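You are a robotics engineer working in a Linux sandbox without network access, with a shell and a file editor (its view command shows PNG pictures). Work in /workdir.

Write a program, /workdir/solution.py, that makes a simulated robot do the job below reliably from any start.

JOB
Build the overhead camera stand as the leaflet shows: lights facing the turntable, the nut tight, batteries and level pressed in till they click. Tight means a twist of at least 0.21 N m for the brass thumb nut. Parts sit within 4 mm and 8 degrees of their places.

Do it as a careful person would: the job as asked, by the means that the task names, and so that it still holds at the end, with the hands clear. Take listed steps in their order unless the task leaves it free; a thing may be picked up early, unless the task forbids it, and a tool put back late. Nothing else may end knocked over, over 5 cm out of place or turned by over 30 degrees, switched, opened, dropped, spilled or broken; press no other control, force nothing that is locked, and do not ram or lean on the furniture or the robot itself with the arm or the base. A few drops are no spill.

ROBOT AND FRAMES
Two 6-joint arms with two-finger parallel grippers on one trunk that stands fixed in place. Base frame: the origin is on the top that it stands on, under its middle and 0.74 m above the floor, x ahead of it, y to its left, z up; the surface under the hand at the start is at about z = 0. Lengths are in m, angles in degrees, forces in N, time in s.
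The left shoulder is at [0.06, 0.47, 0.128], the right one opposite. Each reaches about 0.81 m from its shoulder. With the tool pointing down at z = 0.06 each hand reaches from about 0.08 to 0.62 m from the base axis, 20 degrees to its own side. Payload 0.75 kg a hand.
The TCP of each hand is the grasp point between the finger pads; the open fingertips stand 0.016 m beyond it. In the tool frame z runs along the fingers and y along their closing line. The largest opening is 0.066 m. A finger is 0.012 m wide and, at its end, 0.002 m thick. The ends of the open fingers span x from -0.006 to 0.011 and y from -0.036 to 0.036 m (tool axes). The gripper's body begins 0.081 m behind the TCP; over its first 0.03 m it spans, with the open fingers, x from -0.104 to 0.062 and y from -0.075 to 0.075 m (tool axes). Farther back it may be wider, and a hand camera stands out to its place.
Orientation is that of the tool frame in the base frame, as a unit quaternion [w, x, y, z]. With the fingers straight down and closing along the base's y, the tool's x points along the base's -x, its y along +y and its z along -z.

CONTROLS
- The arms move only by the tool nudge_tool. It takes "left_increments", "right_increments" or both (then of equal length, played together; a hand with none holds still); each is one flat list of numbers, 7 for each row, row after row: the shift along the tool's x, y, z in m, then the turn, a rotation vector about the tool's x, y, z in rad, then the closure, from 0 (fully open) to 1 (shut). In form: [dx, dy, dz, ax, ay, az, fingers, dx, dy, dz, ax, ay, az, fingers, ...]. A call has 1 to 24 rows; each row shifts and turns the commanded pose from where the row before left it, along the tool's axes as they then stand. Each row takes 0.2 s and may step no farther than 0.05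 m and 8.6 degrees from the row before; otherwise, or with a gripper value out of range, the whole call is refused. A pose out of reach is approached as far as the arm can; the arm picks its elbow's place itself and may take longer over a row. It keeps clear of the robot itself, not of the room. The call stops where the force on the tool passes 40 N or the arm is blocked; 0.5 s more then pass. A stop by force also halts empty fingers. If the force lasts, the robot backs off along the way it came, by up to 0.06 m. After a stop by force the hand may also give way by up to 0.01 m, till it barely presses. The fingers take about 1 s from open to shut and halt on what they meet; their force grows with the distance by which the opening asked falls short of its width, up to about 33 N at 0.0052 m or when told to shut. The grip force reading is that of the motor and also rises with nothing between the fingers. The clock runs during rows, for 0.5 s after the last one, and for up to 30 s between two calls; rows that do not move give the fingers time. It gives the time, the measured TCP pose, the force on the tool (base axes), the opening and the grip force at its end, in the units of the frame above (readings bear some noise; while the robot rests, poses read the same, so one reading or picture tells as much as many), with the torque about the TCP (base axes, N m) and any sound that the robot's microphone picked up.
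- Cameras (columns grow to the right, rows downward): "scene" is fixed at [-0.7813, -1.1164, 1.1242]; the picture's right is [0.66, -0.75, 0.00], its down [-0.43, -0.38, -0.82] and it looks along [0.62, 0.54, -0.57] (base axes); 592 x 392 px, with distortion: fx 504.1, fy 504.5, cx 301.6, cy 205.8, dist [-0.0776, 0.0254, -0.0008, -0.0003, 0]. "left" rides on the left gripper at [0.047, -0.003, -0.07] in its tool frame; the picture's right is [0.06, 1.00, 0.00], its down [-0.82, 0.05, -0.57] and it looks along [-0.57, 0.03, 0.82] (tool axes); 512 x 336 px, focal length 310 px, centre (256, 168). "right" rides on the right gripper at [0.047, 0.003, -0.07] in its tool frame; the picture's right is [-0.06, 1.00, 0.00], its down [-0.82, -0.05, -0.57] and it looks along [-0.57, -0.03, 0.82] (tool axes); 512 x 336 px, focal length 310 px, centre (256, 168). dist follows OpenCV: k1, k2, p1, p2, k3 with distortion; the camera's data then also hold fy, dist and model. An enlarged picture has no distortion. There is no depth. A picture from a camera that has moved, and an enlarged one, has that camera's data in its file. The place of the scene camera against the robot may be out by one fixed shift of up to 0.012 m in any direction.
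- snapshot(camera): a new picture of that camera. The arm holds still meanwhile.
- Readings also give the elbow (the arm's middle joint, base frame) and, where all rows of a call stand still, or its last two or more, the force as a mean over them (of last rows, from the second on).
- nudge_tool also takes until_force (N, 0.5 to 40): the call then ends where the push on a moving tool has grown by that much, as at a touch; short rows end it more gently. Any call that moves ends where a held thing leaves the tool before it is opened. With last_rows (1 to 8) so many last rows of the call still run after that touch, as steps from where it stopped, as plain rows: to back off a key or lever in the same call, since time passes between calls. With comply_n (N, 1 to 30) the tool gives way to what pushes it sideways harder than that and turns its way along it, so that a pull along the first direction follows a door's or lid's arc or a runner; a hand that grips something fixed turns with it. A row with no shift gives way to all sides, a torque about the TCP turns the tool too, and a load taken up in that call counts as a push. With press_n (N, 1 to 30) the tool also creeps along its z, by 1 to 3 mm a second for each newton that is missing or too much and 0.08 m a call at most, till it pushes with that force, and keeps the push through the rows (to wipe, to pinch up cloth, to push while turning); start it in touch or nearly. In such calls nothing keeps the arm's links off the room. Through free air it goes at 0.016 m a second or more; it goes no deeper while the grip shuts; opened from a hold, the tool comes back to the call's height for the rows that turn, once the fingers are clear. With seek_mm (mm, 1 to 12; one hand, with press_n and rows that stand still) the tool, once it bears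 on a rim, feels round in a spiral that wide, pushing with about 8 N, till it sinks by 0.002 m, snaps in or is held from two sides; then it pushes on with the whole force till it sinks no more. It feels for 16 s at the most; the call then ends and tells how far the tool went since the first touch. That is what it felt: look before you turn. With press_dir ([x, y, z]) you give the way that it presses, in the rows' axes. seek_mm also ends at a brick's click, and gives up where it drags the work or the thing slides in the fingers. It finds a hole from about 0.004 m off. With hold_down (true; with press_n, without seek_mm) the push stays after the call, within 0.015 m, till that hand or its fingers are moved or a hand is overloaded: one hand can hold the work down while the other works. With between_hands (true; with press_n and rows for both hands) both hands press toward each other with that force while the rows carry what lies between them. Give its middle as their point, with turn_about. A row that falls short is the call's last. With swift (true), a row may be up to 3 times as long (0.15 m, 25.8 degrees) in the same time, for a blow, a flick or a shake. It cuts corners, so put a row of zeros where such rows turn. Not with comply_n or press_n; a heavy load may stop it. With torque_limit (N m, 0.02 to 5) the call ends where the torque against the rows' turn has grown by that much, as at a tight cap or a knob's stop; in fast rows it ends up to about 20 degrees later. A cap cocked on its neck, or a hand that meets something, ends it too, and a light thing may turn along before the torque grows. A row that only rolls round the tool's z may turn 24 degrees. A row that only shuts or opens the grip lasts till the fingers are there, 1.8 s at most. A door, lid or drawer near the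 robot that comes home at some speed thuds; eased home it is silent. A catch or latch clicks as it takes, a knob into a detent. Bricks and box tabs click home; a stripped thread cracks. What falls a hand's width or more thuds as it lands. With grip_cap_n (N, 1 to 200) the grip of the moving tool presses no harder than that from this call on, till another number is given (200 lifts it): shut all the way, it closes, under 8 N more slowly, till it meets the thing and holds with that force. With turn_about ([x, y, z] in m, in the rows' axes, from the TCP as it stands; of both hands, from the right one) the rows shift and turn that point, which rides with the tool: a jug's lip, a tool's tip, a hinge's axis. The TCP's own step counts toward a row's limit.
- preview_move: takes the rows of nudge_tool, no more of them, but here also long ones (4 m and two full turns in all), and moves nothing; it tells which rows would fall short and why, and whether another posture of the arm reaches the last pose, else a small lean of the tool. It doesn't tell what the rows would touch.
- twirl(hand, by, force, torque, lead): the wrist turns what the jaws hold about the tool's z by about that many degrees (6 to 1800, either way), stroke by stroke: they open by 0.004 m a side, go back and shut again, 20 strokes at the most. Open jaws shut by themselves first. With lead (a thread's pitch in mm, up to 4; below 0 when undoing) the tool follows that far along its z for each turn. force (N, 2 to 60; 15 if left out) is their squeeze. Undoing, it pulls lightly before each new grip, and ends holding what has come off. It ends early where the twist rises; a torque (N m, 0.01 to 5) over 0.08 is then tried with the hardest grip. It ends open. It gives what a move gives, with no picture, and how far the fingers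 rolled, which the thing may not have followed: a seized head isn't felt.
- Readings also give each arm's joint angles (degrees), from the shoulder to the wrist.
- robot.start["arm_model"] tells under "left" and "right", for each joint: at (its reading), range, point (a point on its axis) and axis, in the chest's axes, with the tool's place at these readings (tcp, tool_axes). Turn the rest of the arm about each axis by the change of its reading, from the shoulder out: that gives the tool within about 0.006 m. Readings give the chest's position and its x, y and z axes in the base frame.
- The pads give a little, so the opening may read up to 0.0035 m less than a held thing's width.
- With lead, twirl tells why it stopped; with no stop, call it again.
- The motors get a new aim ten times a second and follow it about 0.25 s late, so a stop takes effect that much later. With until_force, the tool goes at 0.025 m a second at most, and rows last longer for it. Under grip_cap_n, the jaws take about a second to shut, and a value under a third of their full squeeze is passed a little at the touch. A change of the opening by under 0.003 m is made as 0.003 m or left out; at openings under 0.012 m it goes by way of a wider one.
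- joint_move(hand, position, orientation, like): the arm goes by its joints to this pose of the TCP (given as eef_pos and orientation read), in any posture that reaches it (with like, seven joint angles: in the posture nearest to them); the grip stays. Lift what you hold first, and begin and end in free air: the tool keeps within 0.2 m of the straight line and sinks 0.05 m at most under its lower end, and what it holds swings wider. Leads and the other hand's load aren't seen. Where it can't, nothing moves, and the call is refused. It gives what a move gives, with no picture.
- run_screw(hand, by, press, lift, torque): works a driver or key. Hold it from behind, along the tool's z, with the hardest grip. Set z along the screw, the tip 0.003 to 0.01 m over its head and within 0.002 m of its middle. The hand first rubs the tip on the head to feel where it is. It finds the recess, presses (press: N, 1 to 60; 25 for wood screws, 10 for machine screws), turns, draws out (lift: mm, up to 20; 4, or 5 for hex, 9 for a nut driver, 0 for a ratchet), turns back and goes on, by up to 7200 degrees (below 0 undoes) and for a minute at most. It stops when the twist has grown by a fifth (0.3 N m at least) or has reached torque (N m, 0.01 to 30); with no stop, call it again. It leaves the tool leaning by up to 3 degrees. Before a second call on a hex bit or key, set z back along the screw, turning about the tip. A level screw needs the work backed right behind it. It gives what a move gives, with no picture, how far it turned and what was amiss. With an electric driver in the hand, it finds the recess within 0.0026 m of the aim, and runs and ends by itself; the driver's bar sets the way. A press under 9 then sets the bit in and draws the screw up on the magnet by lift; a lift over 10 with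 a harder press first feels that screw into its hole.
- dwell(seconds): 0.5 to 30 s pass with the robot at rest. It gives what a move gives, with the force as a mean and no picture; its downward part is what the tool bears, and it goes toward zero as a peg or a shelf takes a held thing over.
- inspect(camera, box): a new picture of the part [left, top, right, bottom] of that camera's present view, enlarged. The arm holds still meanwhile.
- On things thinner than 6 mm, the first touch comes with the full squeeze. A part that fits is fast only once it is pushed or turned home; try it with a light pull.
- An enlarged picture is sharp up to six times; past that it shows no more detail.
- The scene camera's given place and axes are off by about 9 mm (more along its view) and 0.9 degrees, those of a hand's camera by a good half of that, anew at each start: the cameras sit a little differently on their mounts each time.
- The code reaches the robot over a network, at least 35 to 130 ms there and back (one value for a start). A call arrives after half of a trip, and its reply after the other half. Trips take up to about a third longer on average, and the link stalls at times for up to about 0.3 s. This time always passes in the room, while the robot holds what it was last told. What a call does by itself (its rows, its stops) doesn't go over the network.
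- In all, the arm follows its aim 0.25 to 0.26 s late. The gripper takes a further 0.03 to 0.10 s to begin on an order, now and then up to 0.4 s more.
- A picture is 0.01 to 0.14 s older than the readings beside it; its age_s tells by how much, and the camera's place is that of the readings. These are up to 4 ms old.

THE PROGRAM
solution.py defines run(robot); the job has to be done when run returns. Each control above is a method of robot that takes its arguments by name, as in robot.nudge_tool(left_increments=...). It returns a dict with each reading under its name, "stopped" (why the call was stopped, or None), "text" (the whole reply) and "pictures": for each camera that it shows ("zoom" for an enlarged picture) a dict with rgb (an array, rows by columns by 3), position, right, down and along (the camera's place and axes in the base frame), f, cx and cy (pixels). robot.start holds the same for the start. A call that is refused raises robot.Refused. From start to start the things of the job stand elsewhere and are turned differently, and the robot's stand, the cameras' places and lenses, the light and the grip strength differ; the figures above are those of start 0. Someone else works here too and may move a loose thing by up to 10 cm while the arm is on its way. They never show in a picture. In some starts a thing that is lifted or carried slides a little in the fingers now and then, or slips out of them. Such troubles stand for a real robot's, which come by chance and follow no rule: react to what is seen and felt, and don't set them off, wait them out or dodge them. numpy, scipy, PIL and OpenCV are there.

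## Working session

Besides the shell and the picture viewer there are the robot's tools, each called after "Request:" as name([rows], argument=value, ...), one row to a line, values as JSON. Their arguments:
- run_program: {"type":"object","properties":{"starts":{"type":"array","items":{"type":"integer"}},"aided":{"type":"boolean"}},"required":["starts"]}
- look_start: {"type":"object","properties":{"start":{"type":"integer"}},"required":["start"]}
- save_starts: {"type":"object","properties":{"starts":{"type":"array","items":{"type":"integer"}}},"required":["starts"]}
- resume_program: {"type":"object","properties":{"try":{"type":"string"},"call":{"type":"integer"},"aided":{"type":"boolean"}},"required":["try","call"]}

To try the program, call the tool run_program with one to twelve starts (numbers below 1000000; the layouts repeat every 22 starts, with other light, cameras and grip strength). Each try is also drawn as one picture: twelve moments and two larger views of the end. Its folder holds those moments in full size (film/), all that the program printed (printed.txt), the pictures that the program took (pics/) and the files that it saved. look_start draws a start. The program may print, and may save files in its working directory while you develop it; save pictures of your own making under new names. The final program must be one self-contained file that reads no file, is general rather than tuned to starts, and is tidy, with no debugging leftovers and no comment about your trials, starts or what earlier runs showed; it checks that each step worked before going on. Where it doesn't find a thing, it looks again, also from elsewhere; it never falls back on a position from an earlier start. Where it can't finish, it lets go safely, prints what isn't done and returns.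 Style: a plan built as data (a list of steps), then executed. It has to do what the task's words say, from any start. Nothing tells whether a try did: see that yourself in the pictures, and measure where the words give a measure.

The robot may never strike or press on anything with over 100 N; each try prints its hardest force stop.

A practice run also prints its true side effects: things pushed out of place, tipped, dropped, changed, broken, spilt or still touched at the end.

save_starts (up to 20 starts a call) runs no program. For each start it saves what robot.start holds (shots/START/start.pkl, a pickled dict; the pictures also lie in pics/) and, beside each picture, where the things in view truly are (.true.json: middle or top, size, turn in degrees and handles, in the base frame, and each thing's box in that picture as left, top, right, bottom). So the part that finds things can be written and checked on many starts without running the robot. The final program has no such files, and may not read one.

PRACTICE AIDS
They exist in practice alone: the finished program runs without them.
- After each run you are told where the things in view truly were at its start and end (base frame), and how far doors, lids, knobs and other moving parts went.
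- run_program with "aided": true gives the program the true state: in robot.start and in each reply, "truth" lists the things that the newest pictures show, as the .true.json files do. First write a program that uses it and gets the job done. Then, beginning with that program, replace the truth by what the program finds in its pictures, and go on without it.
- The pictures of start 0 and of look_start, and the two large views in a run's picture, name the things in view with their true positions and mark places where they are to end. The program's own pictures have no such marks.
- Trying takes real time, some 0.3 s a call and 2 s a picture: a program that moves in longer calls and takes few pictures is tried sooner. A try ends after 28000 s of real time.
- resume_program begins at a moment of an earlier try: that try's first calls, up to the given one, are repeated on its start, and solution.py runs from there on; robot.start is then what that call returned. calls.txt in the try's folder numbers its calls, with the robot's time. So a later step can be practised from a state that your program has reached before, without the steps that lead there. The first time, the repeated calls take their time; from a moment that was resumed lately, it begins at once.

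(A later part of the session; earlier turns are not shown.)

```bash
cd /workdir; cat src/m_mend.py src/p_plan.py src/q_run.py; cat tools/harness.py tools/dev_full.py; cat solution.py
```

```text
# ---------------------------------------------------------------- mending what went wrong

SLID_IN_HAND = (7, 0.5, 7, 1.5, 18, 1.5)


def withdraw(cell, arm):
    """Takes a hand out of a tight place, upward or along its fingers, whichever leaves more room."""
    arm.strain = np.zeros(6)
    if not arm.held and arm.closure == 1:
        arm.set_jaws(arm.gap + 12)
    obstacles, share = cell.obstacles(arm), np.linspace(0, 1, 7)
    ways = [shift(z=up * share) @ arm.goal_pose() @ shift(z=-back * share) for up, back in ((55, 0), (0, 50), (35, 35))]
    rooms = [cell.room(arm, arm.joints_for(way), arm.gap, obstacles, arm.held) for way in ways]
    if rooms[0][0] < 15:
        worth = [room.sum() - 200 * (arm.leeway(arm.joints_for(way[-1])) < -2) for room, way in zip(rooms, ways)]
        arm.glide(ways[np.argmax(worth)][-1])
    if arm.adrift:
        arm.reset_aim(arm.goal)


def lay_aside(cell, arm):
    """Lets go of the held thing, turned as it is, just over the nearest free place on the table."""
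    thing, hand, (x0, x1, y0, y1) = arm.held, arm.frame.pose, cell.table
    points = np.vstack([carry(hand, np.vstack([LOWEST_POINTS, TIP])), carry(thing.world(), thing.kind.cloud.points)])
    places = grid(np.arange(x0 + 80, x1 - 80, 25), np.arange(y0 + 80, y1 - 80, 25), [6 - points[:, 2].min()])
    moves = places - [*thing.middle()[:2], 0]
    hands = shift(*moves[np.argsort(np.linalg.norm(moves, axis=1))].T) @ hand
    hands = hands[np.isfinite(reach_cost(arm, shift(z=10) @ hands, LIFT))]
    hands = hands[cell.room(arm, arm.kinematics.solve(hands), arm.gap + 14, cell.obstacles(arm)[1:], thing, 25) > 24]
    if len(hands):
        cell.travel(arm, arm.kinematics.solve(shift(z=LIFT) @ hands[0]))
        arm.glide(hands[0])
    cell.lose(thing)
    let_go(arm, arm.gap + 14)


def check_grip(cell, arm):
    """Finds out whether a hand still holds its thing."""
    arm.send([arm.aim] * 3)
    arm.held_gap = arm.gap
    if arm.gap < 1:
        cell.lose(arm.held)
        arm.held = None


def retrace(cell, thing):
    """Looks again for a thing that seemed to be missing, and first for what it stands on."""
    arm = cell.holder(thing)
    if arm:
        pad = inverse(thing.pose) @ shift(*PAD)
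        thing.anchor(thing.pose, spread(SLID_IN_HAND, pad), arm.frame)
        try:
            examine(cell, thing)
            thing.anchor(thing.pose, spread(IN_HAND, inverse(thing.pose) @ shift(*PAD)), arm.frame)
        except Missing:
            lay_aside(cell, arm)
        return
    try:
        for each in thing.lineage()[::-1]:
            examine(cell, each)
    except Missing as missing:
        cell.lose(missing.thing)


def mend(cell, trouble):
    """Frees the hands after a trouble and finds out where everything is."""
    for arm in cell.arms:
        if arm.held:
            check_grip(cell, arm)
    for arm in cell.arms:
        withdraw(cell, arm)
    if isinstance(trouble, Missing) and trouble.thing not in cell.lost:
        retrace(cell, trouble.thing)
    for thing, place in list(cell.lost.items()):
        find(cell, thing, place, 110)
        del cell.lost[thing]
# ---------------------------------------------------------------- the plan

# A part goes to its seat on an earlier part. It meets the seat's mouth, and then a catch or thread, that much higher.
# A light sits loosely on its post, and tips back when a battery is pushed into it.
Step = namedtuple("Step", "title kind on seat mouth finish catch tips", defaults=[None, 0, None])
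TIPS_BACK = shift(z=-16) @ turn("x", 5) @ shift(z=16)
PLAN = [
    Step("turntable", TURNTABLE, "base", shift(*PIN, 11), 8),
    Step("white card", WHITE_CARD, "base", shift(-72, 52.5, 11) @ turn("z", 35), 14),
    Step("black card", BLACK_CARD, "base", shift(72, 52.5, 11) @ turn("z", -35), 14),
    Step("left post", POST, "base", shift(-125, -27.5, 11), 25),
    Step("right post", POST, "base", shift(125, -27.5, 11), 25),
    Step("left light", LIGHT, "left post", shift(z=64) @ turn("z", -90), 16),
    Step("right light", LIGHT, "right post", shift(z=64) @ turn("z", 90), 16),
    Step("left diffuser", DIFFUSER, "left light", shift(0, 15.9, 5.2), 45),
    Step("right diffuser", DIFFUSER, "right light", shift(0, 15.9, 5.2), 45),
    Step("left battery", BATTERY, "left light", shift(0, -23.5, 12), 24, "click", 8, TIPS_BACK),
    Step("right battery", BATTERY, "right light", shift(0, -23.5, 12), 24, "click", 8, TIPS_BACK),
    Step("column", COLUMN, "base", shift(0, 77.5, 11), 50),
    Step("arm", BRACKET, "column", shift(z=161.5) @ turn("z", 180), 26),
    Step("nut", NUT, "column", shift(z=173.5), 13.5, "tighten", 6.5),
    Step("camera", CAMERA, "arm", shift(0, 105, -10), 22),
    Step("level", LEVEL, "arm", shift(0, 50, 12), 5, "click", 3),
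]
# ---------------------------------------------------------------- carrying the plan out

MOST_TROUBLES = 12


class Job:
    def __init__(self, robot):
        self.cell, self.parts, self.clicked = Cell(robot), {}, set()

    def undone(self):
        return [step for step in PLAN if step.title not in self.parts or not self.parts[step.title].built]

    def seat_of(self, step):
        return Frame(step.seat, None, self.cell.base if step.on == "base" else self.parts[step.on])

    def part_for(self, step):
        """Of two like parts, a step takes the one on the side of its seat."""
        if step.title not in self.parts:
            side = (self.seat_of(step).world() - self.cell.base.world() @ shift(*PIN))[1, 3]
            spare = [thing for thing in self.cell.things if thing.kind is step.kind and thing not in self.parts.values()]
            self.parts[step.title] = max(spare, key=lambda thing: side * thing.middle()[1])
        return self.parts[step.title]

    def height_in_seat(self, step):
        """How high a step's part stands over its place; infinite if it isn't in line with it, or still held."""
        thing, seat = self.part_for(step), self.seat_of(step).world()
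        twin = thing.twins[np.argmin(angle_between(thing.world() @ thing.twins, seat))]
        offset = step_of(inverse(seat) @ thing.world() @ twin)
        turned = np.linalg.norm(offset[3:5] if len(thing.twins) >= 12 else offset[3:])
        if self.cell.holder(thing) or np.linalg.norm(offset[:2]) > 2.5 or turned > 7:
            return np.inf
        thing.turn_over(twin)
        return abs(offset[2])

    def put_in(self, step):
        cell, seat = self.cell, self.seat_of(step)
        arm = bring(cell, self.part_for(step), seat.world(), step.mouth + 30)
        fitting = Fitting(cell, arm, seat, step.mouth)
        cell.shunned.append(fitting.over(0))
        fitting.enter()
        clicks, on = arm.clicks, seat.parent
        if step.tips is not None:
            on.pose = on.expected @ step.tips
        fitting.lower(step.catch)
        if step.finish == "click" and (arm.clicks > clicks or arm.press(PAD)):
            self.clicked.add(step.title)
        if step.tips is not None:
            on.pose = on.expected
            arm.glide(shift(z=(arm.frame.pose - fitting.over(0))[2, 3] + 2) @ fitting.over(0), 3)
        fitting.release(step.catch if step.finish == "tighten" else 0)

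    def carry_out(self, step):
        """Does what is left to do of a step, and checks that its part then sits in its place."""
        cell, thing, on = self.cell, self.part_for(step), self.seat_of(step).parent
        if self.height_in_seat(step) > step.catch + 2:
            self.clicked.discard(step.title)
            self.put_in(step)
        if self.height_in_seat(step) > step.catch + 2:
            raise Trouble(f"the {step.title} didn't stay in its seat")
        thing.anchor(inverse(on.world()) @ thing.world(), spread(SEATED), on)
        if step.finish == "tighten":
            tighten(cell, thing, step.seat)
        if step.finish == "click" and (step.title not in self.clicked or self.height_in_seat(step) > 1.5):
            push_home(cell, thing)
        if self.height_in_seat(step) > 2:
            raise Trouble(f"the {step.title} isn't down in its seat")
        thing.built, thing.doubt = True, spread(SEATED)
        thing.expected = step.seat @ turn("z", heading(inverse(step.seat) @ thing.pose) * (len(thing.twins) >= 12))

    def inspect(self):
        """Looks the finished stand over."""
        for step in PLAN:
            if step.kind in (TURNTABLE, WHITE_CARD, BLACK_CARD, DIFFUSER, BATTERY, CAMERA, LEVEL):
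                examine(self.cell, self.parts[step.title])

    def work(self):
        """Goes through the plan, mending what goes wrong on the way."""
        trouble, troubles = None, Counter()
        while max(troubles.values(), default=0) <= MOST_TROUBLES:
            try:
                if trouble:
                    mend(self.cell, trouble)
                trouble = None
                while self.undone():
                    self.carry_out(self.undone()[0])
                    self.cell.shunned = []
                return self.inspect()
            except (Trouble, self.cell.robot.Refused) as caught:
                print("Trouble:", caught)
                trouble = caught
                troubles[len(self.undone())] += 1
        raise Failure(f"too many troubles, the last: {trouble}")

    def stand_clear(self):
        """Puts down what the hands still hold and parks them."""
        for arm in self.cell.arms:
            try:
                withdraw(self.cell, arm)
                if arm.held:
                    lay_aside(self.cell, arm)
                self.cell.travel(arm, PARKED)
            except (Trouble, self.cell.robot.Refused) as trouble:
                print("Trouble:", trouble)


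def run(robot):
    job = Job(robot)
    try:
        survey(job.cell)
        job.work()
    except (Failure, Trouble, robot.Refused) as failure:
        print("Giving up:", failure)
    job.stand_clear()
    left = [step.title for step in job.undone()]
    print("Not done: " + ", ".join(left) if left else "The camera stand is built.")
"""dev harness: logging robot, picture sheets, checkpoints"""
import sys,time,os,gzip,traceback,resource; sys.path.insert(0,'/workdir/tools')
import core
from truthcell import *
LOG=open('log.txt','w')
def log(*a): print(*a,file=LOG,flush=True)
class Spy:
    def __init__(s,robot,calls=0): s.robot=robot; s.start=robot.start; s.n=calls; s.last=robot.start; s.truths=[robot.start.get('truth') or []]; s.t=robot.start['t']
    def __getattr__(s,name):
        f=getattr(s.robot,name)
        if not callable(f) or name=='Refused': return f
        def call(**k):
            r=f(**k); s.n+=1
            if r.get('truth'): s.truths.append(r['truth'])
            if 't' in r and 'left_eef_pos' in r:
                s.last=r; s.t=r['t']
                extra=[l for l in r['text'].split('\n') if not any(l.startswith(p) for p in('t:','left_','right_','chest'))]
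                if r['stopped'] or any(w in r['text'] for w in('sound','short','heard','commanded')): log('   !',s.n,name,r['stopped'],'|'.join(extra)[:400])
            return r
        return call
_see=core.Cell.see; COUNT=[0]; SAVE=[True]
def see(self,pictures,wanted,fresh=()):
    with gzip.open(f'see{COUNT[0]+1:03d}.pkl.gz','wb',1) as f: P(f).dump((self,pictures,wanted,fresh))
    t=time.time(); before={th:th.pose.copy() for th in wanted}; S=_see(self,pictures,wanted,fresh); COUNT[0]+=1
    txt=' '.join('%s %.2f/%d d%s'%(th.name.split()[-1],*support_of(th,S),np.round(step_of(inverse(before[th])@th.pose),1).tolist()) for th in wanted if support_of(th,S)[1]>30)
    log('   see',COUNT[0],'%.1fs'%(time.time()-t),txt,'eyes',[np.round(step_of(inverse(p.eye.parent.expected)@p.eye.parent.pose),1).tolist() for p in pictures])
    if SAVE[0]: sheet([(255*(p.rgb/255.)**.6).astype(np.uint8) for p in pictures]+[overlay(p,S,1) for p in pictures],f'./see{COUNT[0]:03d}.jpg',len(pictures))
    return S
core.Cell.see=see
_settle=core.Arm.settle
def settle(self,start,pose,tip,*a):
    n=self.robot.n; r=_settle(self,start,pose,tip,*a)
    log('   settle',self.hand,self.robot.n-n,'calls miss',carry(self.frame.pose,tip)-carry(pose,tip),'ang %.2f'%gap_between(self.frame.pose,pose)[1],'bias',self.bias,'fric',self.friction); return r
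core.Arm.settle=settle
def traced(cls,name):
    f=getattr(cls,name)
    def g(self,*a):
        r=f(self,*a); R=self.arm.robot.last
        log('  ',name,'call',self.arm.robot.n,'off',self.offset().round(1),'F',R[self.arm.hand+'_wrist_force'],'gap %.1f'%self.arm.gap); return r
    setattr(cls,name,g)
_press=core.Arm.press
def press(self,tip):
    f=self.follow; s=self.frame.pose
    def follow(*a,**k):
        r=f(*a,**k); log('      push',(carry(self.frame.pose,tip)-carry(s,tip)).round(1),self.force,'gap %.1f'%self.gap); return r
    self.follow=follow
    try: r=_press(self,tip)
    finally: del self.follow
    log('   pressed',r); return r
core.Arm.press=press
for n in 'look line_up wiggle enter lower release'.split(): traced(core.Fitting,n)
_take=core.take
def take(cell,m,th):
    log('  take',th.name,m.arm.hand,'to',m.to,'tilt %.0f'%(180-lean(th.world()@m.grip)),'pad',carry(m.grip,PAD).round(0),'call',cell.robot.n); _take(cell,m,th); log('  took gap',m.arm.gap)
core.take=take
_ri=core.Arm.run_in
def run_in(self,start,end,*a):
    r=_ri(self,start,end,*a); log('      run',(carry(self.frame.pose,PAD)-carry(end,PAD)).round(1)); return r
core.Arm.run_in=run_in
def checkpoint(spy,name,state):
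    with open(f'cp_{name}.pkl','wb') as f: P(f).dump(state)
    log('== checkpoint',name,'call',spy.n,'t',spy.t)
_stroke=core.stroke
def stroke(arm,axis,length,earlier):
    f=arm.follow; rows=[]
    def follow(*a,**k):
        r=f(*a,**k); rows.append('%.2f'%(arm.torque+np.cross((arm.frame.pose-axis)[:3,3]/1000,arm.force))[2]); return r
    arm.follow=follow
    try: r=_stroke(arm,axis,length,earlier)
    finally: del arm.follow
    log('  stroke',arm.hand,length,'tilt %.0f'%(180-lean(arm.frame.pose)),'z %.1f'%axis[2,3],'->',r[0],'peak %.2f'%r[1],'gap %.1f'%arm.gap,' '.join(rows)); return r
core.stroke=stroke

def true_of(cell,th):
    """distance to the nearest true thing of that name in the newest truth"""
    for T in cell.robot.truths[::-1][:3]:
        c=[t for t in T if t['name']==th.name]
        if c:
            t=min(c,key=lambda t:np.linalg.norm(np.array(t['centre'])*1000-th.middle()))
            return 'true %s tilt %s yaw %s'%((np.array(t['centre'])*1000-th.middle()).round(1),t.get('tilt'),t.get('yaw'))
    return 'no truth'
def true_state(job):
    '''true offsets of built parts from their nominal places on the true base'''
    Ts=job.cell.robot.truths[::-1]; b=next((t for T in Ts for t in T if t['name']=='stand base'),None)
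    if not b: return ''
    B=shift(b['centre'][0]*1000,b['centre'][1]*1000,0)@turn('z',b['yaw']); nom={'base':B}; out=[]
    for st in PLAN:
        nom[st.title]=nom[st.on]@st.seat
        if st.title not in job.parts: continue
        c=carry(nom[st.title],st.kind.shape.middle)
        t=next((t for T in Ts[:6] for t in T if t['name']==st.kind.name and np.linalg.norm(np.array(t['centre'])*1000-c)<40),None)
        if t: out.append('%s %s/%d'%(''.join(w[:1] if i==0 and ' ' in st.title else w[:4] for i,w in enumerate(st.title.split())),','.join('%.0f'%v for v in (np.array(t['centre'])*1000-c)@B[:3,:3]),t['tilt']))
    return ' '.join(out)
_co=core.Job.carry_out
def carry_out(self,step):
    checkpoint(self.cell.robot,step.title.replace(' ','_')+'_%d'%self.cell.robot.n,self)
    log('##',step.title,'real %.0f cpu %.0f mem %d'%(time.time()-T0,time.process_time(),resource.getrusage(0).ru_maxrss/1000)); _co(self,step)
    th=self.parts[step.title]; log('  BUILT',step.title,step_of(inverse(th.expected)@th.pose).round(1),true_of(self.cell,th)); log('  TRUE',true_state(self))
core.Job.carry_out=carry_out
_mend=core.mend
def mend(cell,trouble):
    log('  TROUBLE',trouble,'<',' '.join(f.name for f in traceback.extract_tb(trouble.__traceback__) if 'harness' not in f.filename))
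    checkpoint(cell.robot,'mend_%d'%cell.robot.n,(JOB[0],trouble.thing if isinstance(trouble,Missing) else None)); _mend(cell,trouble)
core.mend=mend
_find=core.find
def find(cell,th,centre,*a):
    log('  find',th.name,np.round(centre),'call',cell.robot.n); _find(cell,th,centre,*a)
    log('  FOUND',th.middle().round(),'up',th.pose[2,:3],true_of(cell,th))
core.find=find
_locate=core.locate; LOC=[0]
def locate(cell,th,ev,spot,rests,tumbled=False):
    if tumbled:
        LOC[0]+=1
        with gzip.open(f'loc{LOC[0]:03d}.pkl.gz','wb',1) as f: P(f).dump((cell,th,[e.picture for e in ev],spot,rests,cell.robot.truths[-3:]))
    r=_locate(cell,th,ev,spot,rests,tumbled)
    if tumbled:
        pics=[e.picture for e in ev]; S=cell.sightings(pics,cell.family(th)); log('   locate',LOC[0],th.name,spot.round(),r)
        sheet([(255*(p.rgb/255.)**.6).astype(np.uint8) for p in pics]+[overlay(p,S,1) for p in pics],f'./loc{LOC[0]:03d}.jpg',len(pics))
    return r
core.locate=locate
_ts=core.take_stock
def take_stock(cell,pictures):
    with gzip.open('stock.pkl.gz','wb',1) as f: P(f).dump((cell,pictures))
    log('cal',[a.offsets for a in cell.arms],'table',np.array(cell.table)); _ts(cell,pictures)
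    T=merge(cell.robot.truths); cell.robot.truths.append(T); log('stock',' '.join('%s %s'%(t.name.split()[-1],true_of(cell,t).split(' tilt')[0][5:]) for t in cell.things))
core.take_stock=take_stock
T0=time.time(); JOB=[None]
_ji=core.Job.__init__
def init(self,robot): _ji(self,robot); JOB[0]=self
core.Job.__init__=init
def dev_run(robot):
    try: core.run(Spy(robot))
    except Exception: log(traceback.format_exc()); print(traceback.format_exc()[-600:])
    log('END real %.0f cpu %.0f'%(time.time()-T0,time.process_time()))
def dev_resume(robot,path,calls):
    spy=Spy(robot,calls); job=restore(spy,path); missing=None; mending=isinstance(job,tuple)
    if mending: job,missing=job
    JOB[0]=job
    try:
        if mending: _mend(job.cell,Missing(missing) if missing else Trouble('resumed'))
        job.work()
    except Exception: log(traceback.format_exc()); print(traceback.format_exc()[-600:])
    job.stand_clear(); print([s.title for s in job.undone()]); log('END')
import os; os.environ['OMP_NUM_THREADS']=os.environ['OPENBLAS_NUM_THREADS']='1'
import sys; sys.path.insert(0,'/workdir/tools')
from harness import dev_run as run
import os; os.environ['OMP_NUM_THREADS']=os.environ['OPENBLAS_NUM_THREADS']='1'
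import sys; sys.path.insert(0,'/workdir/tools')
from harness import *
K=int(os.getcwd().split('start')[-1])
def probe(robot):
    cell=Cell(Spy(robot)); L,R=cell.arms; rng=np.random.default_rng(1); out=[]
    for arm in cell.arms:
        arm.move([arm.motors+[0,-14,0,0,0,0]]); arm.reset_aim(PARKED)
    def targets(arm,centre,spread_,n):
        H=shift(*(centre+spread_*rng.uniform(-1,1,(n*30,3))).T)@turn('z',rng.uniform(0,360,n*30))@turn('y',180-rng.uniform(0,80,n*30))@turn('z',rng.uniform(0,360,n*30))
        J=arm.kinematics.solve(H); return J[arm.leeway(J)>8][:n]
    def ask(j):
        line=np.linspace(R.kinematics.solve(R.aim),j,25)[1:]; line=np.linspace(line[7],line[-1],24)
        aims=np.concatenate([[R.aim],R.kinematics.forward(line)]); st=step_of(inverse(aims[:-1])@aims[1:])*np.repeat([.001,DEG],3)
        try: r=robot.preview_move(right_increments=np.c_[st,np.zeros(24)].ravel().tolist())
        except robot.Refused as e: log('refused',e); return
        out.append((L.motors,line,r['text']))
        if len(out)<4: log(r['text'])
    for j in targets(R,np.array([60,-470,80]),np.array([220,220,80]),120): ask(j)
    for j in targets(R,np.array([20,-30,150]),np.array([130,130,150]),80): ask(j)
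    for j in targets(L,np.array([250,0,300]),np.array([60,60,20]),6):
        cell.fixtures.append((UNEXPLORED.shape,shift(z=-40))); 
        try: cell.travel(L,j)
        except Trouble as e: log(e); continue
        for k in targets(R,L.frame.pose[:3,3]-80*L.frame.pose[:3,2],np.array([150,150,150]),50): ask(k)
    pickle.dump((out,robot.start),open('probe.pkl','wb'))
def run(robot):
    if K==11: return probe(robot)
    keep=(1,2,3,5,7,9) if K in (0,2,8) else (11,12,13,14,15)
    core.PLAN=[PLAN[i] for i in keep]
    dev_run(robot)
```

```bash
cd /workdir; cat tools/lg.sh; tools/lg.sh 028_start7 "## level" 70 220; echo ------; tools/lg.sh 028_start1 "## level" 50 220
```

```text
#!/bin/bash
# lg.sh RUN FROMPATTERN [N]: compact log
awk "/$2/{f=1} f" /workdir/runs/$1/log.txt | sed -e 's/, /,/g' -e 's/  */ /g' -e 's/ eyes.*//' -e 's/\[ /[/g' -e 's/ \]/]/g' | awk '/^ run/{printf "%s",substr($0,5); r=1; next} {if(r)printf "\n"; r=0; print}' | grep -v -E "^ (settle|enter|release|line_up)|File|~~|^ +(r=f|self\.|f\.)" | cut -c1-${4:-210} | head -${3:-80}
## level real 1686 cpu 159 mem 240
 take bubble level right to seat tilt 30 pad [0. 0. 12.] call 752
 see 45 0.6s level 0.93/585 d[-0.0,0.5,-0.0,-0.1,-0.0,-0.0] rack 0.82/143 d[-0.2,-0.6,-0.1,0.1,-0.0,-0.4]
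 [-1.6 0.4 -3.8] [-0.2 0.7 -0.]
 see 46 0.5s level 0.97/307 d[0.1,0.2,-0.4,0.0,-0.1,0.0] rack 0.92/286 d[1.2,1.2,0.4,0.5,0.1,0.4]
 [-0.4 -0.6 0.3]
 took gap 16.299999999999997
 [3.2 -1.9 -4.6] [0.7 0. 0.4]
 see 47 5.2s arm 0.88/3123 d[-0.2,-0.3,-0.4,0.3,-0.0,0.1] base 0.94/897 d[0.1,-0.2,-0.0,0.0,0.0,0.1] column 0.85/612 d[-0.3,-0.1,0.7,0.1,-0.1,-0.1] nut 0.66/853 d[0.1,-0.1,-1.6,0.9,1.2,-1.5] level 0.81/699 d[-0.7,1.6,1.4
 look call 778 off [-1.9 0. 15.1 1.2 1.4 0.5] F [3.8,7.7,1.7] gap 16.3
 [1.7 -1.3 -0.8] [0.1 -0.3 1.2] [0.3 0.2 -0.7]
 [-0. 0.3 2.6]
 see 48 5.5s arm 0.89/2770 d[0.1,0.2,0.4,-0.5,0.1,-0.5] base 0.94/993 d[-0.1,-0.0,0.0,0.0,-0.0,-0.0] column 0.82/533 d[-0.3,-0.6,-0.2,-0.3,0.2,0.6] nut 0.75/911 d[-0.1,-0.4,0.0,-0.9,-1.1,0.5] level 0.92/506 d[-0.1,0.2,0.
 look call 790 off [0.1 0.3 1.8 -1.4 -0.4 0.1] F [3.3,7.8,1.7] gap 16.3
 lower call 790 off [0.1 0.3 1.8 -1.4 -0.4 0.1] F [3.3,7.8,1.7] gap 16.3
 push [-0.2 -0.9 -0.5] [2.9 2.9 4.1] gap 16.3
 push [-0.2 -2. -0.5] [1.9 1.2 5.2] gap 16.3
 push [-0.3 -2. -0.8] [2.2 -0.1 8.2] gap 16.3
 push [-0.4 -2.2 -1.] [1. -1.3 10.5] gap 16.3
 push [-0.4 -2.3 -1.2] [1.5 -4.1 13.8] gap 16.3
 push [-0.6 -2.2 -1.4] [1.2 -1.2 18.9] gap 16.3
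 push [-0.6 -2.4 -1.7] [1.2 -3.7 20.5] gap 16.3
 push [-0.6 -2.4 -1.8] [1.4 -0.7 26.3] gap 16.3
 push [-0.7 -2.3 -2.] [1.9 0.5 31.1] gap 16.3
 push [-0.8 -2.4 -2.2] [5.1 5.4 36.8] gap 16.3
 push [0.1 -2.4 0.4] [2.3 4.3 -1.5] gap 16.3
 pressed False
 see 49 5.8s arm 0.89/3316 d[-0.3,0.1,-0.1,0.3,0.2,3.3] base 0.93/926 d[-0.5,0.1,-0.0,-0.0,-0.0,-0.0] column 0.80/603 d[0.2,0.6,-0.3,0.1,0.6,-3.3] nut 0.80/1066 d[0.1,0.2,0.2,-0.3,-0.1,2.4] level 0.96/711 d[-0.0,-0.3,0.4
 look call 808 off [-0. -0.3 1.5 -0.3 -0.4 -0.] F [2.1,3.2,-1.1] gap 28.3
 see 50 1.8s arm 0.91/2419 d[0.0,0.1,0.3,-0.2,-0.1,-1.9] base 0.90/844 d[0.3,0.2,0.0,-0.0,0.0,-0.0] nut 0.90/299 d[-0.2,0.1,0.5,1.9,0.2,-0.8] level 0.87/489 d[-0.0,0.1,-0.3,0.3,0.5,-0.0] camera 0.75/483 d[0.2,-0.1,-0.2,-
 [-0.4 -1. -2.1] [0.8 0.8 0.5] [-0.6 -0.1 -0.1]
 [0.1 -0.4 2.7]
 push [-0.4 0.4 -0.4] [3.5 -3.9 7.3] gap 0.0
 push [-1. 2.1 -1.] [-0.2 0.9 6.1] gap 0.0
 push [-1.4 2.2 -1.6] [-1.9 2.5 9.9] gap 0.0
 push [-1.4 1.8 -1.6] [0.6 0.5 15.5] gap 0.0
 push [-0.6 1.3 -1.8] [0.3 0. 19.4] gap 0.0
 push [-1. 1.3 -1.8] [-1.7 2.6 21.2] gap 0.0
 push [-0.9 1. -1.8] [0.3 1. 26.] gap 0.0
 push [-1.2 0.9 -1.6] [0.3 1.4 29.6] gap 0.0
 push [-1. 0.7 -1.6] [-0.8 1.4 33.2] gap 0.0
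 push [-1.2 1.2 -0.1] [0.6 -2.6 0.] gap 0.0
 pressed False
 see 51 3.6s arm 0.94/2414 d[0.1,0.1,-0.2,0.1,0.1,0.0] base 0.98/614 d[-0.1,-0.0,-0.0,-0.0,-0.0,0.1] column 0.89/251 d[0.0,0.3,0.2,0.0,0.1,-0.0] nut 0.77/960 d[-0.0,-0.2,-0.3,-1.7,-0.5,1.5] level 0.96/685 d[-0.1,0.1,0.3,
 BUILT level [-0.2 -0.2 1.5 -0.3 -0.3 -0.] true [-1.3 1.8 -0.2] tilt 1 yaw -75.0
 TRUE colu 0,-2,0/1 arm 1,-2,-2/1 nut 1,-3,-0/1 came 1,-3,-2/1 leve 1,-3,-0/1
 see 52 2.8s arm 0.92/2197 d[0.1,-0.1,0.4,-0.2,-0.0,0.8] base 0.98/503 d[0.2,-0.4,0.0,0.0,0.0,-0.1] level 0.94/466 d[0.0,-0.1,-0.1,-0.3,-0.6,-0.0] camera 0.89/1518 d[0.1,0.1,0.1,0.2,-0.1,-0.0]
 see 53 3.0s arm 0.92/2774 d[0.0,0.1,-0.0,0.4,-0.5,0.2] base 0.96/499 d[0.3,0.4,0.0,-0.0,0.0,0.0] column 0.72/140 d[0.2,0.5,-0.1,0.2,-0.4,-0.2] nut 0.91/579 d[0.4,-0.1,0.5,0.1,-1.0,-0.8] level 0.94/682 d[0.0,0.0,0.1,-0.2
END real 1924 cpu 191
------
## level real 1510 cpu 163 mem 261
 take bubble level right to seat tilt 15 pad [0. 0. 11.] call 597
 see 35 0.4s level 0.97/516 d[-1.0,-0.5,0.0,-0.0,0.0,0.0]
 [1.3 2.1 -1.] [0.7 -0.8 -0.2]
 see 36 0.5s level 0.90/300 d[0.3,-0.3,-0.1,-0.1,0.2,0.0] turntable 0.94/414 d[1.2,0.8,0.1,-0.3,-0.0,-0.0]
 [-0.2 0.9 1.1]
 took gap 16.400000000000002
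 [-1.2 -2. 0.7] [0.4 0.3 0.8]
 see 37 6.9s level 0.91/889 d[0.1,-0.0,0.0,-0.0,0.1,-0.0] column 0.89/363 d[-0.7,0.2,0.6,0.3,0.2,-2.6] nut 0.68/530 d[-0.9,-0.6,-0.0,-2.2,1.4,0.5] base 0.93/1752 d[0.1,0.3,-0.0,-0.0,0.0,0.1] camera 0.85/1974 d[-0.1,0.1,-
 look call 620 off [-0.2 -1.5 11.7 0.1 0.5 0.5] F [0.0,0.2,1.9] gap 16.4
 [1. -1.3 -0.4] [-1. 0.8 0.5] [-0.4 -0.1 1.]
 [0.5 1.1 2.8]
 see 38 6.4s level 0.91/662 d[-0.1,-0.0,-0.1,0.3,0.2,-0.0] column 0.81/357 d[0.1,-0.1,0.1,0.0,-0.7,1.1] nut 0.65/460 d[0.1,0.2,0.2,1.3,0.8,1.7] base 0.93/2090 d[0.4,-0.3,-0.0,0.0,0.0,0.0] camera 0.87/1828 d[0.1,0.1,0.0,0
 look call 632 off [0.3 0.5 1.3 0.8 0.1 -0.1] F [0.3,-0.4,9.6] gap 16.4
 lower call 632 off [0.3 0.5 1.3 0.8 0.1 -0.1] F [0.3,-0.4,9.6] gap 16.4
 push [0.4 -0.1 0.] [-2.3 -4.1 6.] gap 16.4
 push [0.3 -0. -0.1] [-2.9 -2.8 9.8] gap 16.4
 push [0.4 -0.1 -0.2] [-1.8 -2.6 13.6] gap 16.4
 push [0.7 0.1 -0.3] [-0.1 -0.9 18.4] gap 16.4
 push [0.5 0. -0.4] [0.5 1.6 21.8] gap 16.4
 ! 638 nudge_tool None right joints allow a turn about the tool's z of: [20.0,-320.0]|heard: snap
 push [0.1 -0.6 -1.6] [-0.7 -0.7 22.2] gap 16.4
 push [-0.3 -0.9 -3.5] [0.7 3.3 23.6] gap 16.4
 push [-0.2 -0.7 -3.] [0. -1.8 4.5] gap 16.4
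 pressed True
 see 39 5.8s level 0.91/699 d[-0.1,-0.1,0.2,-0.2,0.2,0.0] column 0.78/569 d[0.2,-0.1,-0.6,-0.2,0.1,0.7] nut 0.72/743 d[0.8,0.1,-0.1,-1.4,-1.7,-1.5] base 0.91/2220 d[-0.3,-0.2,-0.0,-0.0,-0.0,0.1] camera 0.92/1375 d[-0.0,0
 look call 647 off [-0.1 -0.1 0.2 -0.2 0.2 0.] F [0.1,0.1,-2.6] gap 28.4
 BUILT level [-0.1 -0.1 0.2 -0.2 0.2 0.] true [-0.4 -2.3 -0.5] tilt 1 yaw 127.0
 TRUE colu -1,-2,0/1 arm -1,-3,-2/1 nut -1,-3,-0/1 came -3,-3,-2/1 leve -2,-3,-2/1
 see 40 3.3s level 0.93/260 d[0.2,-0.1,0.0,-0.6,-0.7,-0.0] column 0.87/133 d[-0.1,-0.4,-0.0,0.2,0.3,-1.3] base 0.94/1048 d[-0.1,0.0,0.0,-0.0,0.0,-0.1] camera 0.87/1636 d[0.2,-1.0,0.5,-1.1,0.1,-0.1] arm 0.86/2095 d[0.3,-0
 see 41 5.9s level 0.90/616 d[-0.2,0.1,0.1,0.2,1.1,0.0] column 0.83/559 d[0.2,0.4,-0.1,-0.4,-0.3,2.5] nut 0.67/620 d[-0.1,0.2,0.1,2.4,-0.1,-0.5] base 0.92/678 d[-0.2,-0.0,-0.0,0.0,0.0,-0.0] camera 0.90/1543 d[-0.3,0.9,-0
END real 1698 cpu 191
```

```bash
cd /workdir; ls runs/028_start7 | head -50; cat runs/028_start7/printed.txt | tail -20; grep -h "TRUE" runs/028_start*/log.txt | tail -60 | cut -c1-200
```

```text
calls.txt
cp_arm_238.pkl
cp_camera_701.pkl
cp_column_118.pkl
cp_column_168.pkl
cp_column_177.pkl
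cp_column_66.pkl
cp_level_752.pkl
cp_mend_117.pkl
cp_mend_167.pkl
cp_mend_175.pkl
cp_nut_289.pkl
film
film.png
log.txt
pics
printed.txt
see001.jpg
see001.pkl.gz
see002.jpg
see002.pkl.gz
see003.jpg
see003.pkl.gz
see004.jpg
see004.pkl.gz
see005.jpg
see005.pkl.gz
see006.jpg
see006.pkl.gz
see007.jpg
see007.pkl.gz
see008.jpg
see008.pkl.gz
see009.jpg
see009.pkl.gz
see010.jpg
see010.pkl.gz
see011.jpg
see011.pkl.gz
see012.jpg
see012.pkl.gz
see013.jpg
see013.pkl.gz
see014.jpg
see014.pkl.gz
see015.jpg
see015.pkl.gz
see016.jpg
see016.pkl.gz
see017.jpg
Trouble: the column didn't stay in its seat
Trouble: the column didn't stay in its seat
Trouble: the left arm was stopped (stopped in row 6 (left hand): the force on the tool changed by as much as was asked; the commanded pose now lies on the row's line, as far along as the tool got)
The camera stand is built.
  TRUE wcard -2,2,-0/6
  TRUE wcard -2,2,-0/6 bcard -1,0,0/1
  TRUE wcard -2,2,-0/6 bcard -1,0,0/1 lpost 1,-1,0/0
  TRUE wcard -2,2,-0/6 bcard -1,0,0/1 lpost 1,-1,0/0 lligh 0,-1,0/0
  TRUE wcard -2,2,-0/6 bcard -1,0,0/1 lpost 1,-1,0/0 lligh 0,-1,0/0 ldiff 0,-1,1/0
  TRUE wcard -2,2,-0/6 bcard -1,0,0/1 lpost -0,-1,0/2 lligh -4,-1,0/6 ldiff -6,-1,3/6 lbatt -5,-1,-2/174
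  TRUE colu 0,0,0/0
  TRUE colu 1,-1,0/1 arm 0,-3,-6/5
  TRUE colu 1,-1,0/0 arm -2,-0,-2/0 nut 1,-1,-0/0
  TRUE colu 0,-2,0/1 arm -0,-3,-2/1 nut -0,-3,-0/1 came -1,-2,-2/1
  TRUE colu -1,-2,0/1 arm -1,-3,-2/1 nut -1,-3,-0/1 came -3,-3,-2/1 leve -2,-3,-2/1
  TRUE wcard -2,-0,0/1
  TRUE wcard -2,-0,0/1 bcard -1,0,0/0
  TRUE wcard -2,-0,0/1 bcard -1,0,0/0 lpost 1,-1,0/0
  TRUE wcard -2,-0,0/1 bcard -1,0,0/0 lpost 1,-1,0/0 lligh 0,-1,0/0
  TRUE wcard -2,-0,0/1 bcard -1,0,0/0 lpost 1,-1,0/0 lligh 0,-1,0/0 ldiff -1,-0,1/0
  TRUE wcard -2,-0,0/1 bcard -1,0,0/0 lligh -4,-1,0/6 ldiff -6,-1,3/6 lbatt -6,-1,-2/8
  TRUE colu 0,0,0/0
  TRUE colu -0,-0,0/1 arm 1,-2,-6/5
  TRUE colu 0,0,0/0 arm -2,1,-2/0 nut 0,0,-2/0
  TRUE colu -0,-0,0/1 arm -1,-2,-2/1 nut -0,-2,-0/1 came -1,-2,-2/1
  TRUE colu 0,-0,0/0
  TRUE colu 0,-2,0/1 arm 0,-2,-6/5
  TRUE colu 0,-2,0/1 arm -2,-1,-2/1 nut 0,-2,-0/1
  TRUE colu 0,-2,0/1 arm 0,-2,-2/1 nut 1,-4,-0/1 came -1,-4,-2/1
  TRUE colu 1,-2,0/1 arm 2,-2,-2/1 nut 2,-4,-0/1 came 0,-4,-2/1 leve 2,-2,-2/1
  TRUE colu 0,-1,0/0
  TRUE colu 0,-2,0/1 arm 1,-3,-6/5
  TRUE colu 0,-1,0/0 arm -3,-0,-2/0 nut 0,-1,-2/0
  TRUE colu -1,-1,0/1 arm -1,-3,-2/1 nut -0,-4,-0/1 came -1,-3,-2/1
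  TRUE colu 0,-2,0/1 arm 1,-2,-2/1 nut 1,-3,-0/1 came 1,-3,-2/1 leve 1,-3,-0/1
  TRUE wcard -1,-0,0/0
  TRUE wcard -3,2,-0/6 bcard 1,2,0/3
  TRUE wcard -3,2,-0/6 bcard 1,2,0/3 lpost 0,0,0/0
  TRUE wcard -3,2,-0/6 bcard 1,2,0/4 lpost 0,0,0/0 lligh -1,-0,0/0
  TRUE wcard -3,2,-0/6 bcard 1,2,0/4 lpost 0,0,0/0 lligh 0,-0,0/0 ldiff 0,2,1/0
  TRUE wcard -3,2,-0/6 bcard 2,4,-0/6 lpost -1,1,0/2 lligh -4,1,0/6 ldiff -7,1,3/6 lbatt -6,1,-2/174
  TRUE colu -1,0,0/0
  TRUE colu -1,-1,0/1 arm -0,-2,-6/6
  TRUE colu -1,-1,0/1 arm -0,-2,-4/3 nut -1,-3,-0/1
  TRUE colu -1,-1,0/1 arm -0,-2,-4/3 nut -1,-3,-0/1 came -0,-3,-6/3
  TRUE colu -1,-1,0/1 arm -1,-2,-4/3 nut -1,-3,-0/1 came -1,-4,-6/3 leve -1,-3,-2/3
```

```bash
cd /workdir; for k in 6 9; do tools/lg.sh 028_start$k "## level" 60 160 | grep -v " see "; echo ------; done; grep -n -A12 "lower call" runs/028_start8/log.txt | grep -E "push|press|heard" | cut -c1-150 | head -60
```

```text
## level real 1540 cpu 139 mem 238
 take bubble level right to seat tilt 15 pad [0. 0. 11.] call 656
 [0.8 -2.3 -0.9] [-0.9 1.5 0.9] [1.5 -0.1 1.] [-1. 0.7 -0.]
 [0.4 -0.6 -0.1]
 took gap 16.299999999999997
 [3. 0.4 -4.] [-2.4 0.3 1.] [0.4 -1. -1.]
 look call 686 off [0.3 -0.9 10.5 0.5 -3.2 0.1] F [3.2,5.7,2.0] gap 16.3
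 [0.1 0.6 -0.1] [0.1 -0.1 -2.] [0.3 0.4 -0.2]
 [-0.3 -0.2 2.5]
 look call 698 off [-0.1 0.4 1.5 -0.6 -0.1 0.3] F [4.9,5.2,2.9] gap 16.3
 lower call 698 off [-0.1 0.4 1.5 -0.6 -0.1 0.3] F [4.9,5.2,2.9] gap 16.3
 push [-0.4 -0.7 -0.4] [4.8 6.6 8.1] gap 16.3
 push [-0.6 -1.5 -0.5] [5.7 6.2 11.6] gap 16.3
 push [-0.7 -1.9 -0.6] [0.2 0.1 8.7] gap 16.3
 push [-0.7 -1.9 -0.6] [1.9 1.2 13.5] gap 16.3
 push [-0.7 -1.7 -0.8] [2.7 4.8 21.] gap 16.3
 ! 704 nudge_tool None right joints allow a turn about the tool's z of: [20.0,-320.0]|heard: snap
 push [-0.1 -1.3 -1.7] [3. 4.3 21.4] gap 16.3
 push [-0.1 -1.4 -1.8] [0.5 -2.8 21.2] gap 16.3
 push [0.4 -1.5 -1.2] [1.5 2.5 -4.4] gap 16.3
 pressed True
 look call 713 off [-0.1 0.1 0.3 0.5 0.6 0.] F [0.1,0.3,-2.2] gap 28.2
 BUILT level [-0.1 0.1 0.3 0.5 0.6 -0.] true [5.6 -1.9 -0.1] tilt 1 yaw -173.0
 TRUE colu 1,-2,0/1 arm 2,-2,-2/1 nut 2,-4,-0/1 came 0,-4,-2/1 leve 2,-2,-2/1
END real 1747 cpu 168
------
## level real 1740 cpu 180 mem 240
 take bubble level right to seat tilt 15 pad [-0. 0. 12.] call 696
 [-0.9 0.3 -1.2]
 [-1.2 -0.3 -0.2]
 took gap 16.6
 [-0.5 -0.6 -0.2]
 look call 717 off [-1.8 -1. 15.1 -1.8 -0.7 -0.7] F [2.3,4.1,1.3] gap 16.6
 [0.5 0.3 -0.2]
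 [0. 0. 3.5]
 wiggle call 722 off [0.6 -0.5 2.6 -0.5 -0.5 0.1] F [-4.8,-6.8,-1.3] gap 16.6
 look call 726 off [-0.3 -0.2 2.4 0.4 1.1 0.] F [-3.5,-5.4,-0.4] gap 16.6
 lower call 726 off [-0.3 -0.2 2.4 0.4 1.1 0.] F [-3.5,-5.4,-0.4] gap 16.6
 push [-0.1 0.8 -0.4] [2. 4.1 7.8] gap 16.6
 push [-0.4 0.6 -0.6] [0.7 3.2 10.9] gap 16.6
 push [-0.5 0.1 -0.9] [-0.2 0.7 11.6] gap 16.6
 push [-0.5 -0.9 -1.] [-2.3 -1.2 11.1] gap 16.6
 push [-0.4 -1.1 -1.1] [-1.9 -0.8 15.4] gap 16.6
 push [-0.5 -1. -1.3] [-1.1 -1.3 21.4] gap 16.6
 push [-0.6 -0.8 -1.4] [1.4 3.2 27.8] gap 16.6
 push [-0.6 -0.8 -1.5] [-2.5 -0.4 28.1] gap 16.6
 push [-0.8 -1.1 -1.7] [-1.1 -1.4 31.3] gap 16.6
 push [-0.8 -1.2 -1.8] [0.3 2.3 38.7] gap 16.6
 push [-0.6 1.2 1.3] [-1.4 -2.8 -2.] gap 16.6
 pressed False
 look call 744 off [0.1 0.2 1.7 -1. -0.5 0.] F [0.1,1.3,-2.2] gap 28.4
 [-1.4 0.4 0.4] [0.4 -0.4 -0.4]
 [0.2 -0.5 2.8]
 push [-1. -2.7 -1.6] [0.8 4.3 8.8] gap 0.0
 push [-1.3 -2.6 -1.7] [-1.7 -1.8 8.8] gap 0.0
 push [-1.3 -2.2 -1.8] [0.7 2.3 15.] gap 0.0
 push [-1.4 -2.1 -1.8] [-0.6 -0.8 17.4] gap 0.0
 push [-1.4 -2.1 -1.9] [-1.9 -3. 18.7] gap 0.0
 push [-1.4 -1.8 -1.8] [-1.7 -1.9 24.3] gap 0.0
 push [-1.4 -1.8 -1.8] [-2.8 -3.6 26.7] gap 0.0
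 push [-1.6 -2.2 -1.8] [-5. -6.3 27.] gap 0.0
 push [-1.4 -1.8 -1.9] [-1.7 1.3 36.8] gap 0.0
 push [-1.1 -2.3 -0.1] [0.4 -0.1 -1.] gap 0.0
 pressed False
 BUILT level [0.1 -0.1 1.5 -0.6 -0.2 -0.] true [1.3 -2.7 -1.3] tilt 3 yaw 124.0
 TRUE colu -1,-1,0/1 arm -1,-2,-4/3 nut -1,-3,-0/1 came -1,-4,-6/3 leve -1,-3,-2/3
END real 1973 cpu 213
------
201-      push [-0.5  1.5 -0.2] [0.3 2.  1.6] gap 29.0
202-      push [-0.2  1.6 -0.3] [0.3 2.6 5.4] gap 29.0
203-      push [-0.1  2.3 -0.4] [-0.3  3.7  7.7] gap 29.0
204-      push [-0.3  2.4 -0.7] [-2.9  5.3 15.9] gap 29.0
205-      push [-0.4  2.3 -0.7] [-2.6  7.7 19.4] gap 29.0
206-      push [-0.4  2.3 -0.8] [-1.6  8.9 24.3] gap 29.0
207-      push [-0.3  2.1 -1.1] [-4.1  9.3 26.1] gap 29.0
208-      push [-0.4  2.1 -1.2] [-4.8  9.8 31.6] gap 29.0
209-      push [-0.5  2.2 -1.3] [-4.  10.2 36.8] gap 29.0
210-      push [-0.6  2.  -0. ] [-0.4  1.5 -5.5] gap 29.0
211-   pressed False
242-      push [-0.1  0.3 -0.3] [ 0.4 -0.7  3.7] gap 29.0
243-      push [-0.1  0.4 -0.5] [-0.6  0.3  3.6] gap 29.0
244-      push [ 0.2  1.7 -1.7] [ 0.6 -1.   7.9] gap 29.0
245-      push [ 0.3  1.9 -2.6] [ 1.7 -0.8 12.2] gap 29.0
246-      push [-0.4  2.3 -2.8] [ 0.  -0.2 12.9] gap 29.0
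247-      push [-0.4  2.3 -4. ] [ 1.7  0.1 16.4] gap 29.0
248-      push [-1.   2.6 -4.7] [ 0.1  0.2 16.5] gap 29.0
249-   ! 440 nudge_tool None left joints allow a turn about the tool's z of: [310.0, -30.0]|heard: snap
250-      push [-1.7  2.2 -9.8] [ 3.4 -0.7 11.3] gap 29.0
251-      push [ -2.    2.7 -10.3] [ 2.1  0.6 13.2] gap 29.0
252-      push [ -0.3   1.8 -10.1] [1.3 0.  5.5] gap 29.0
253-   pressed True
```

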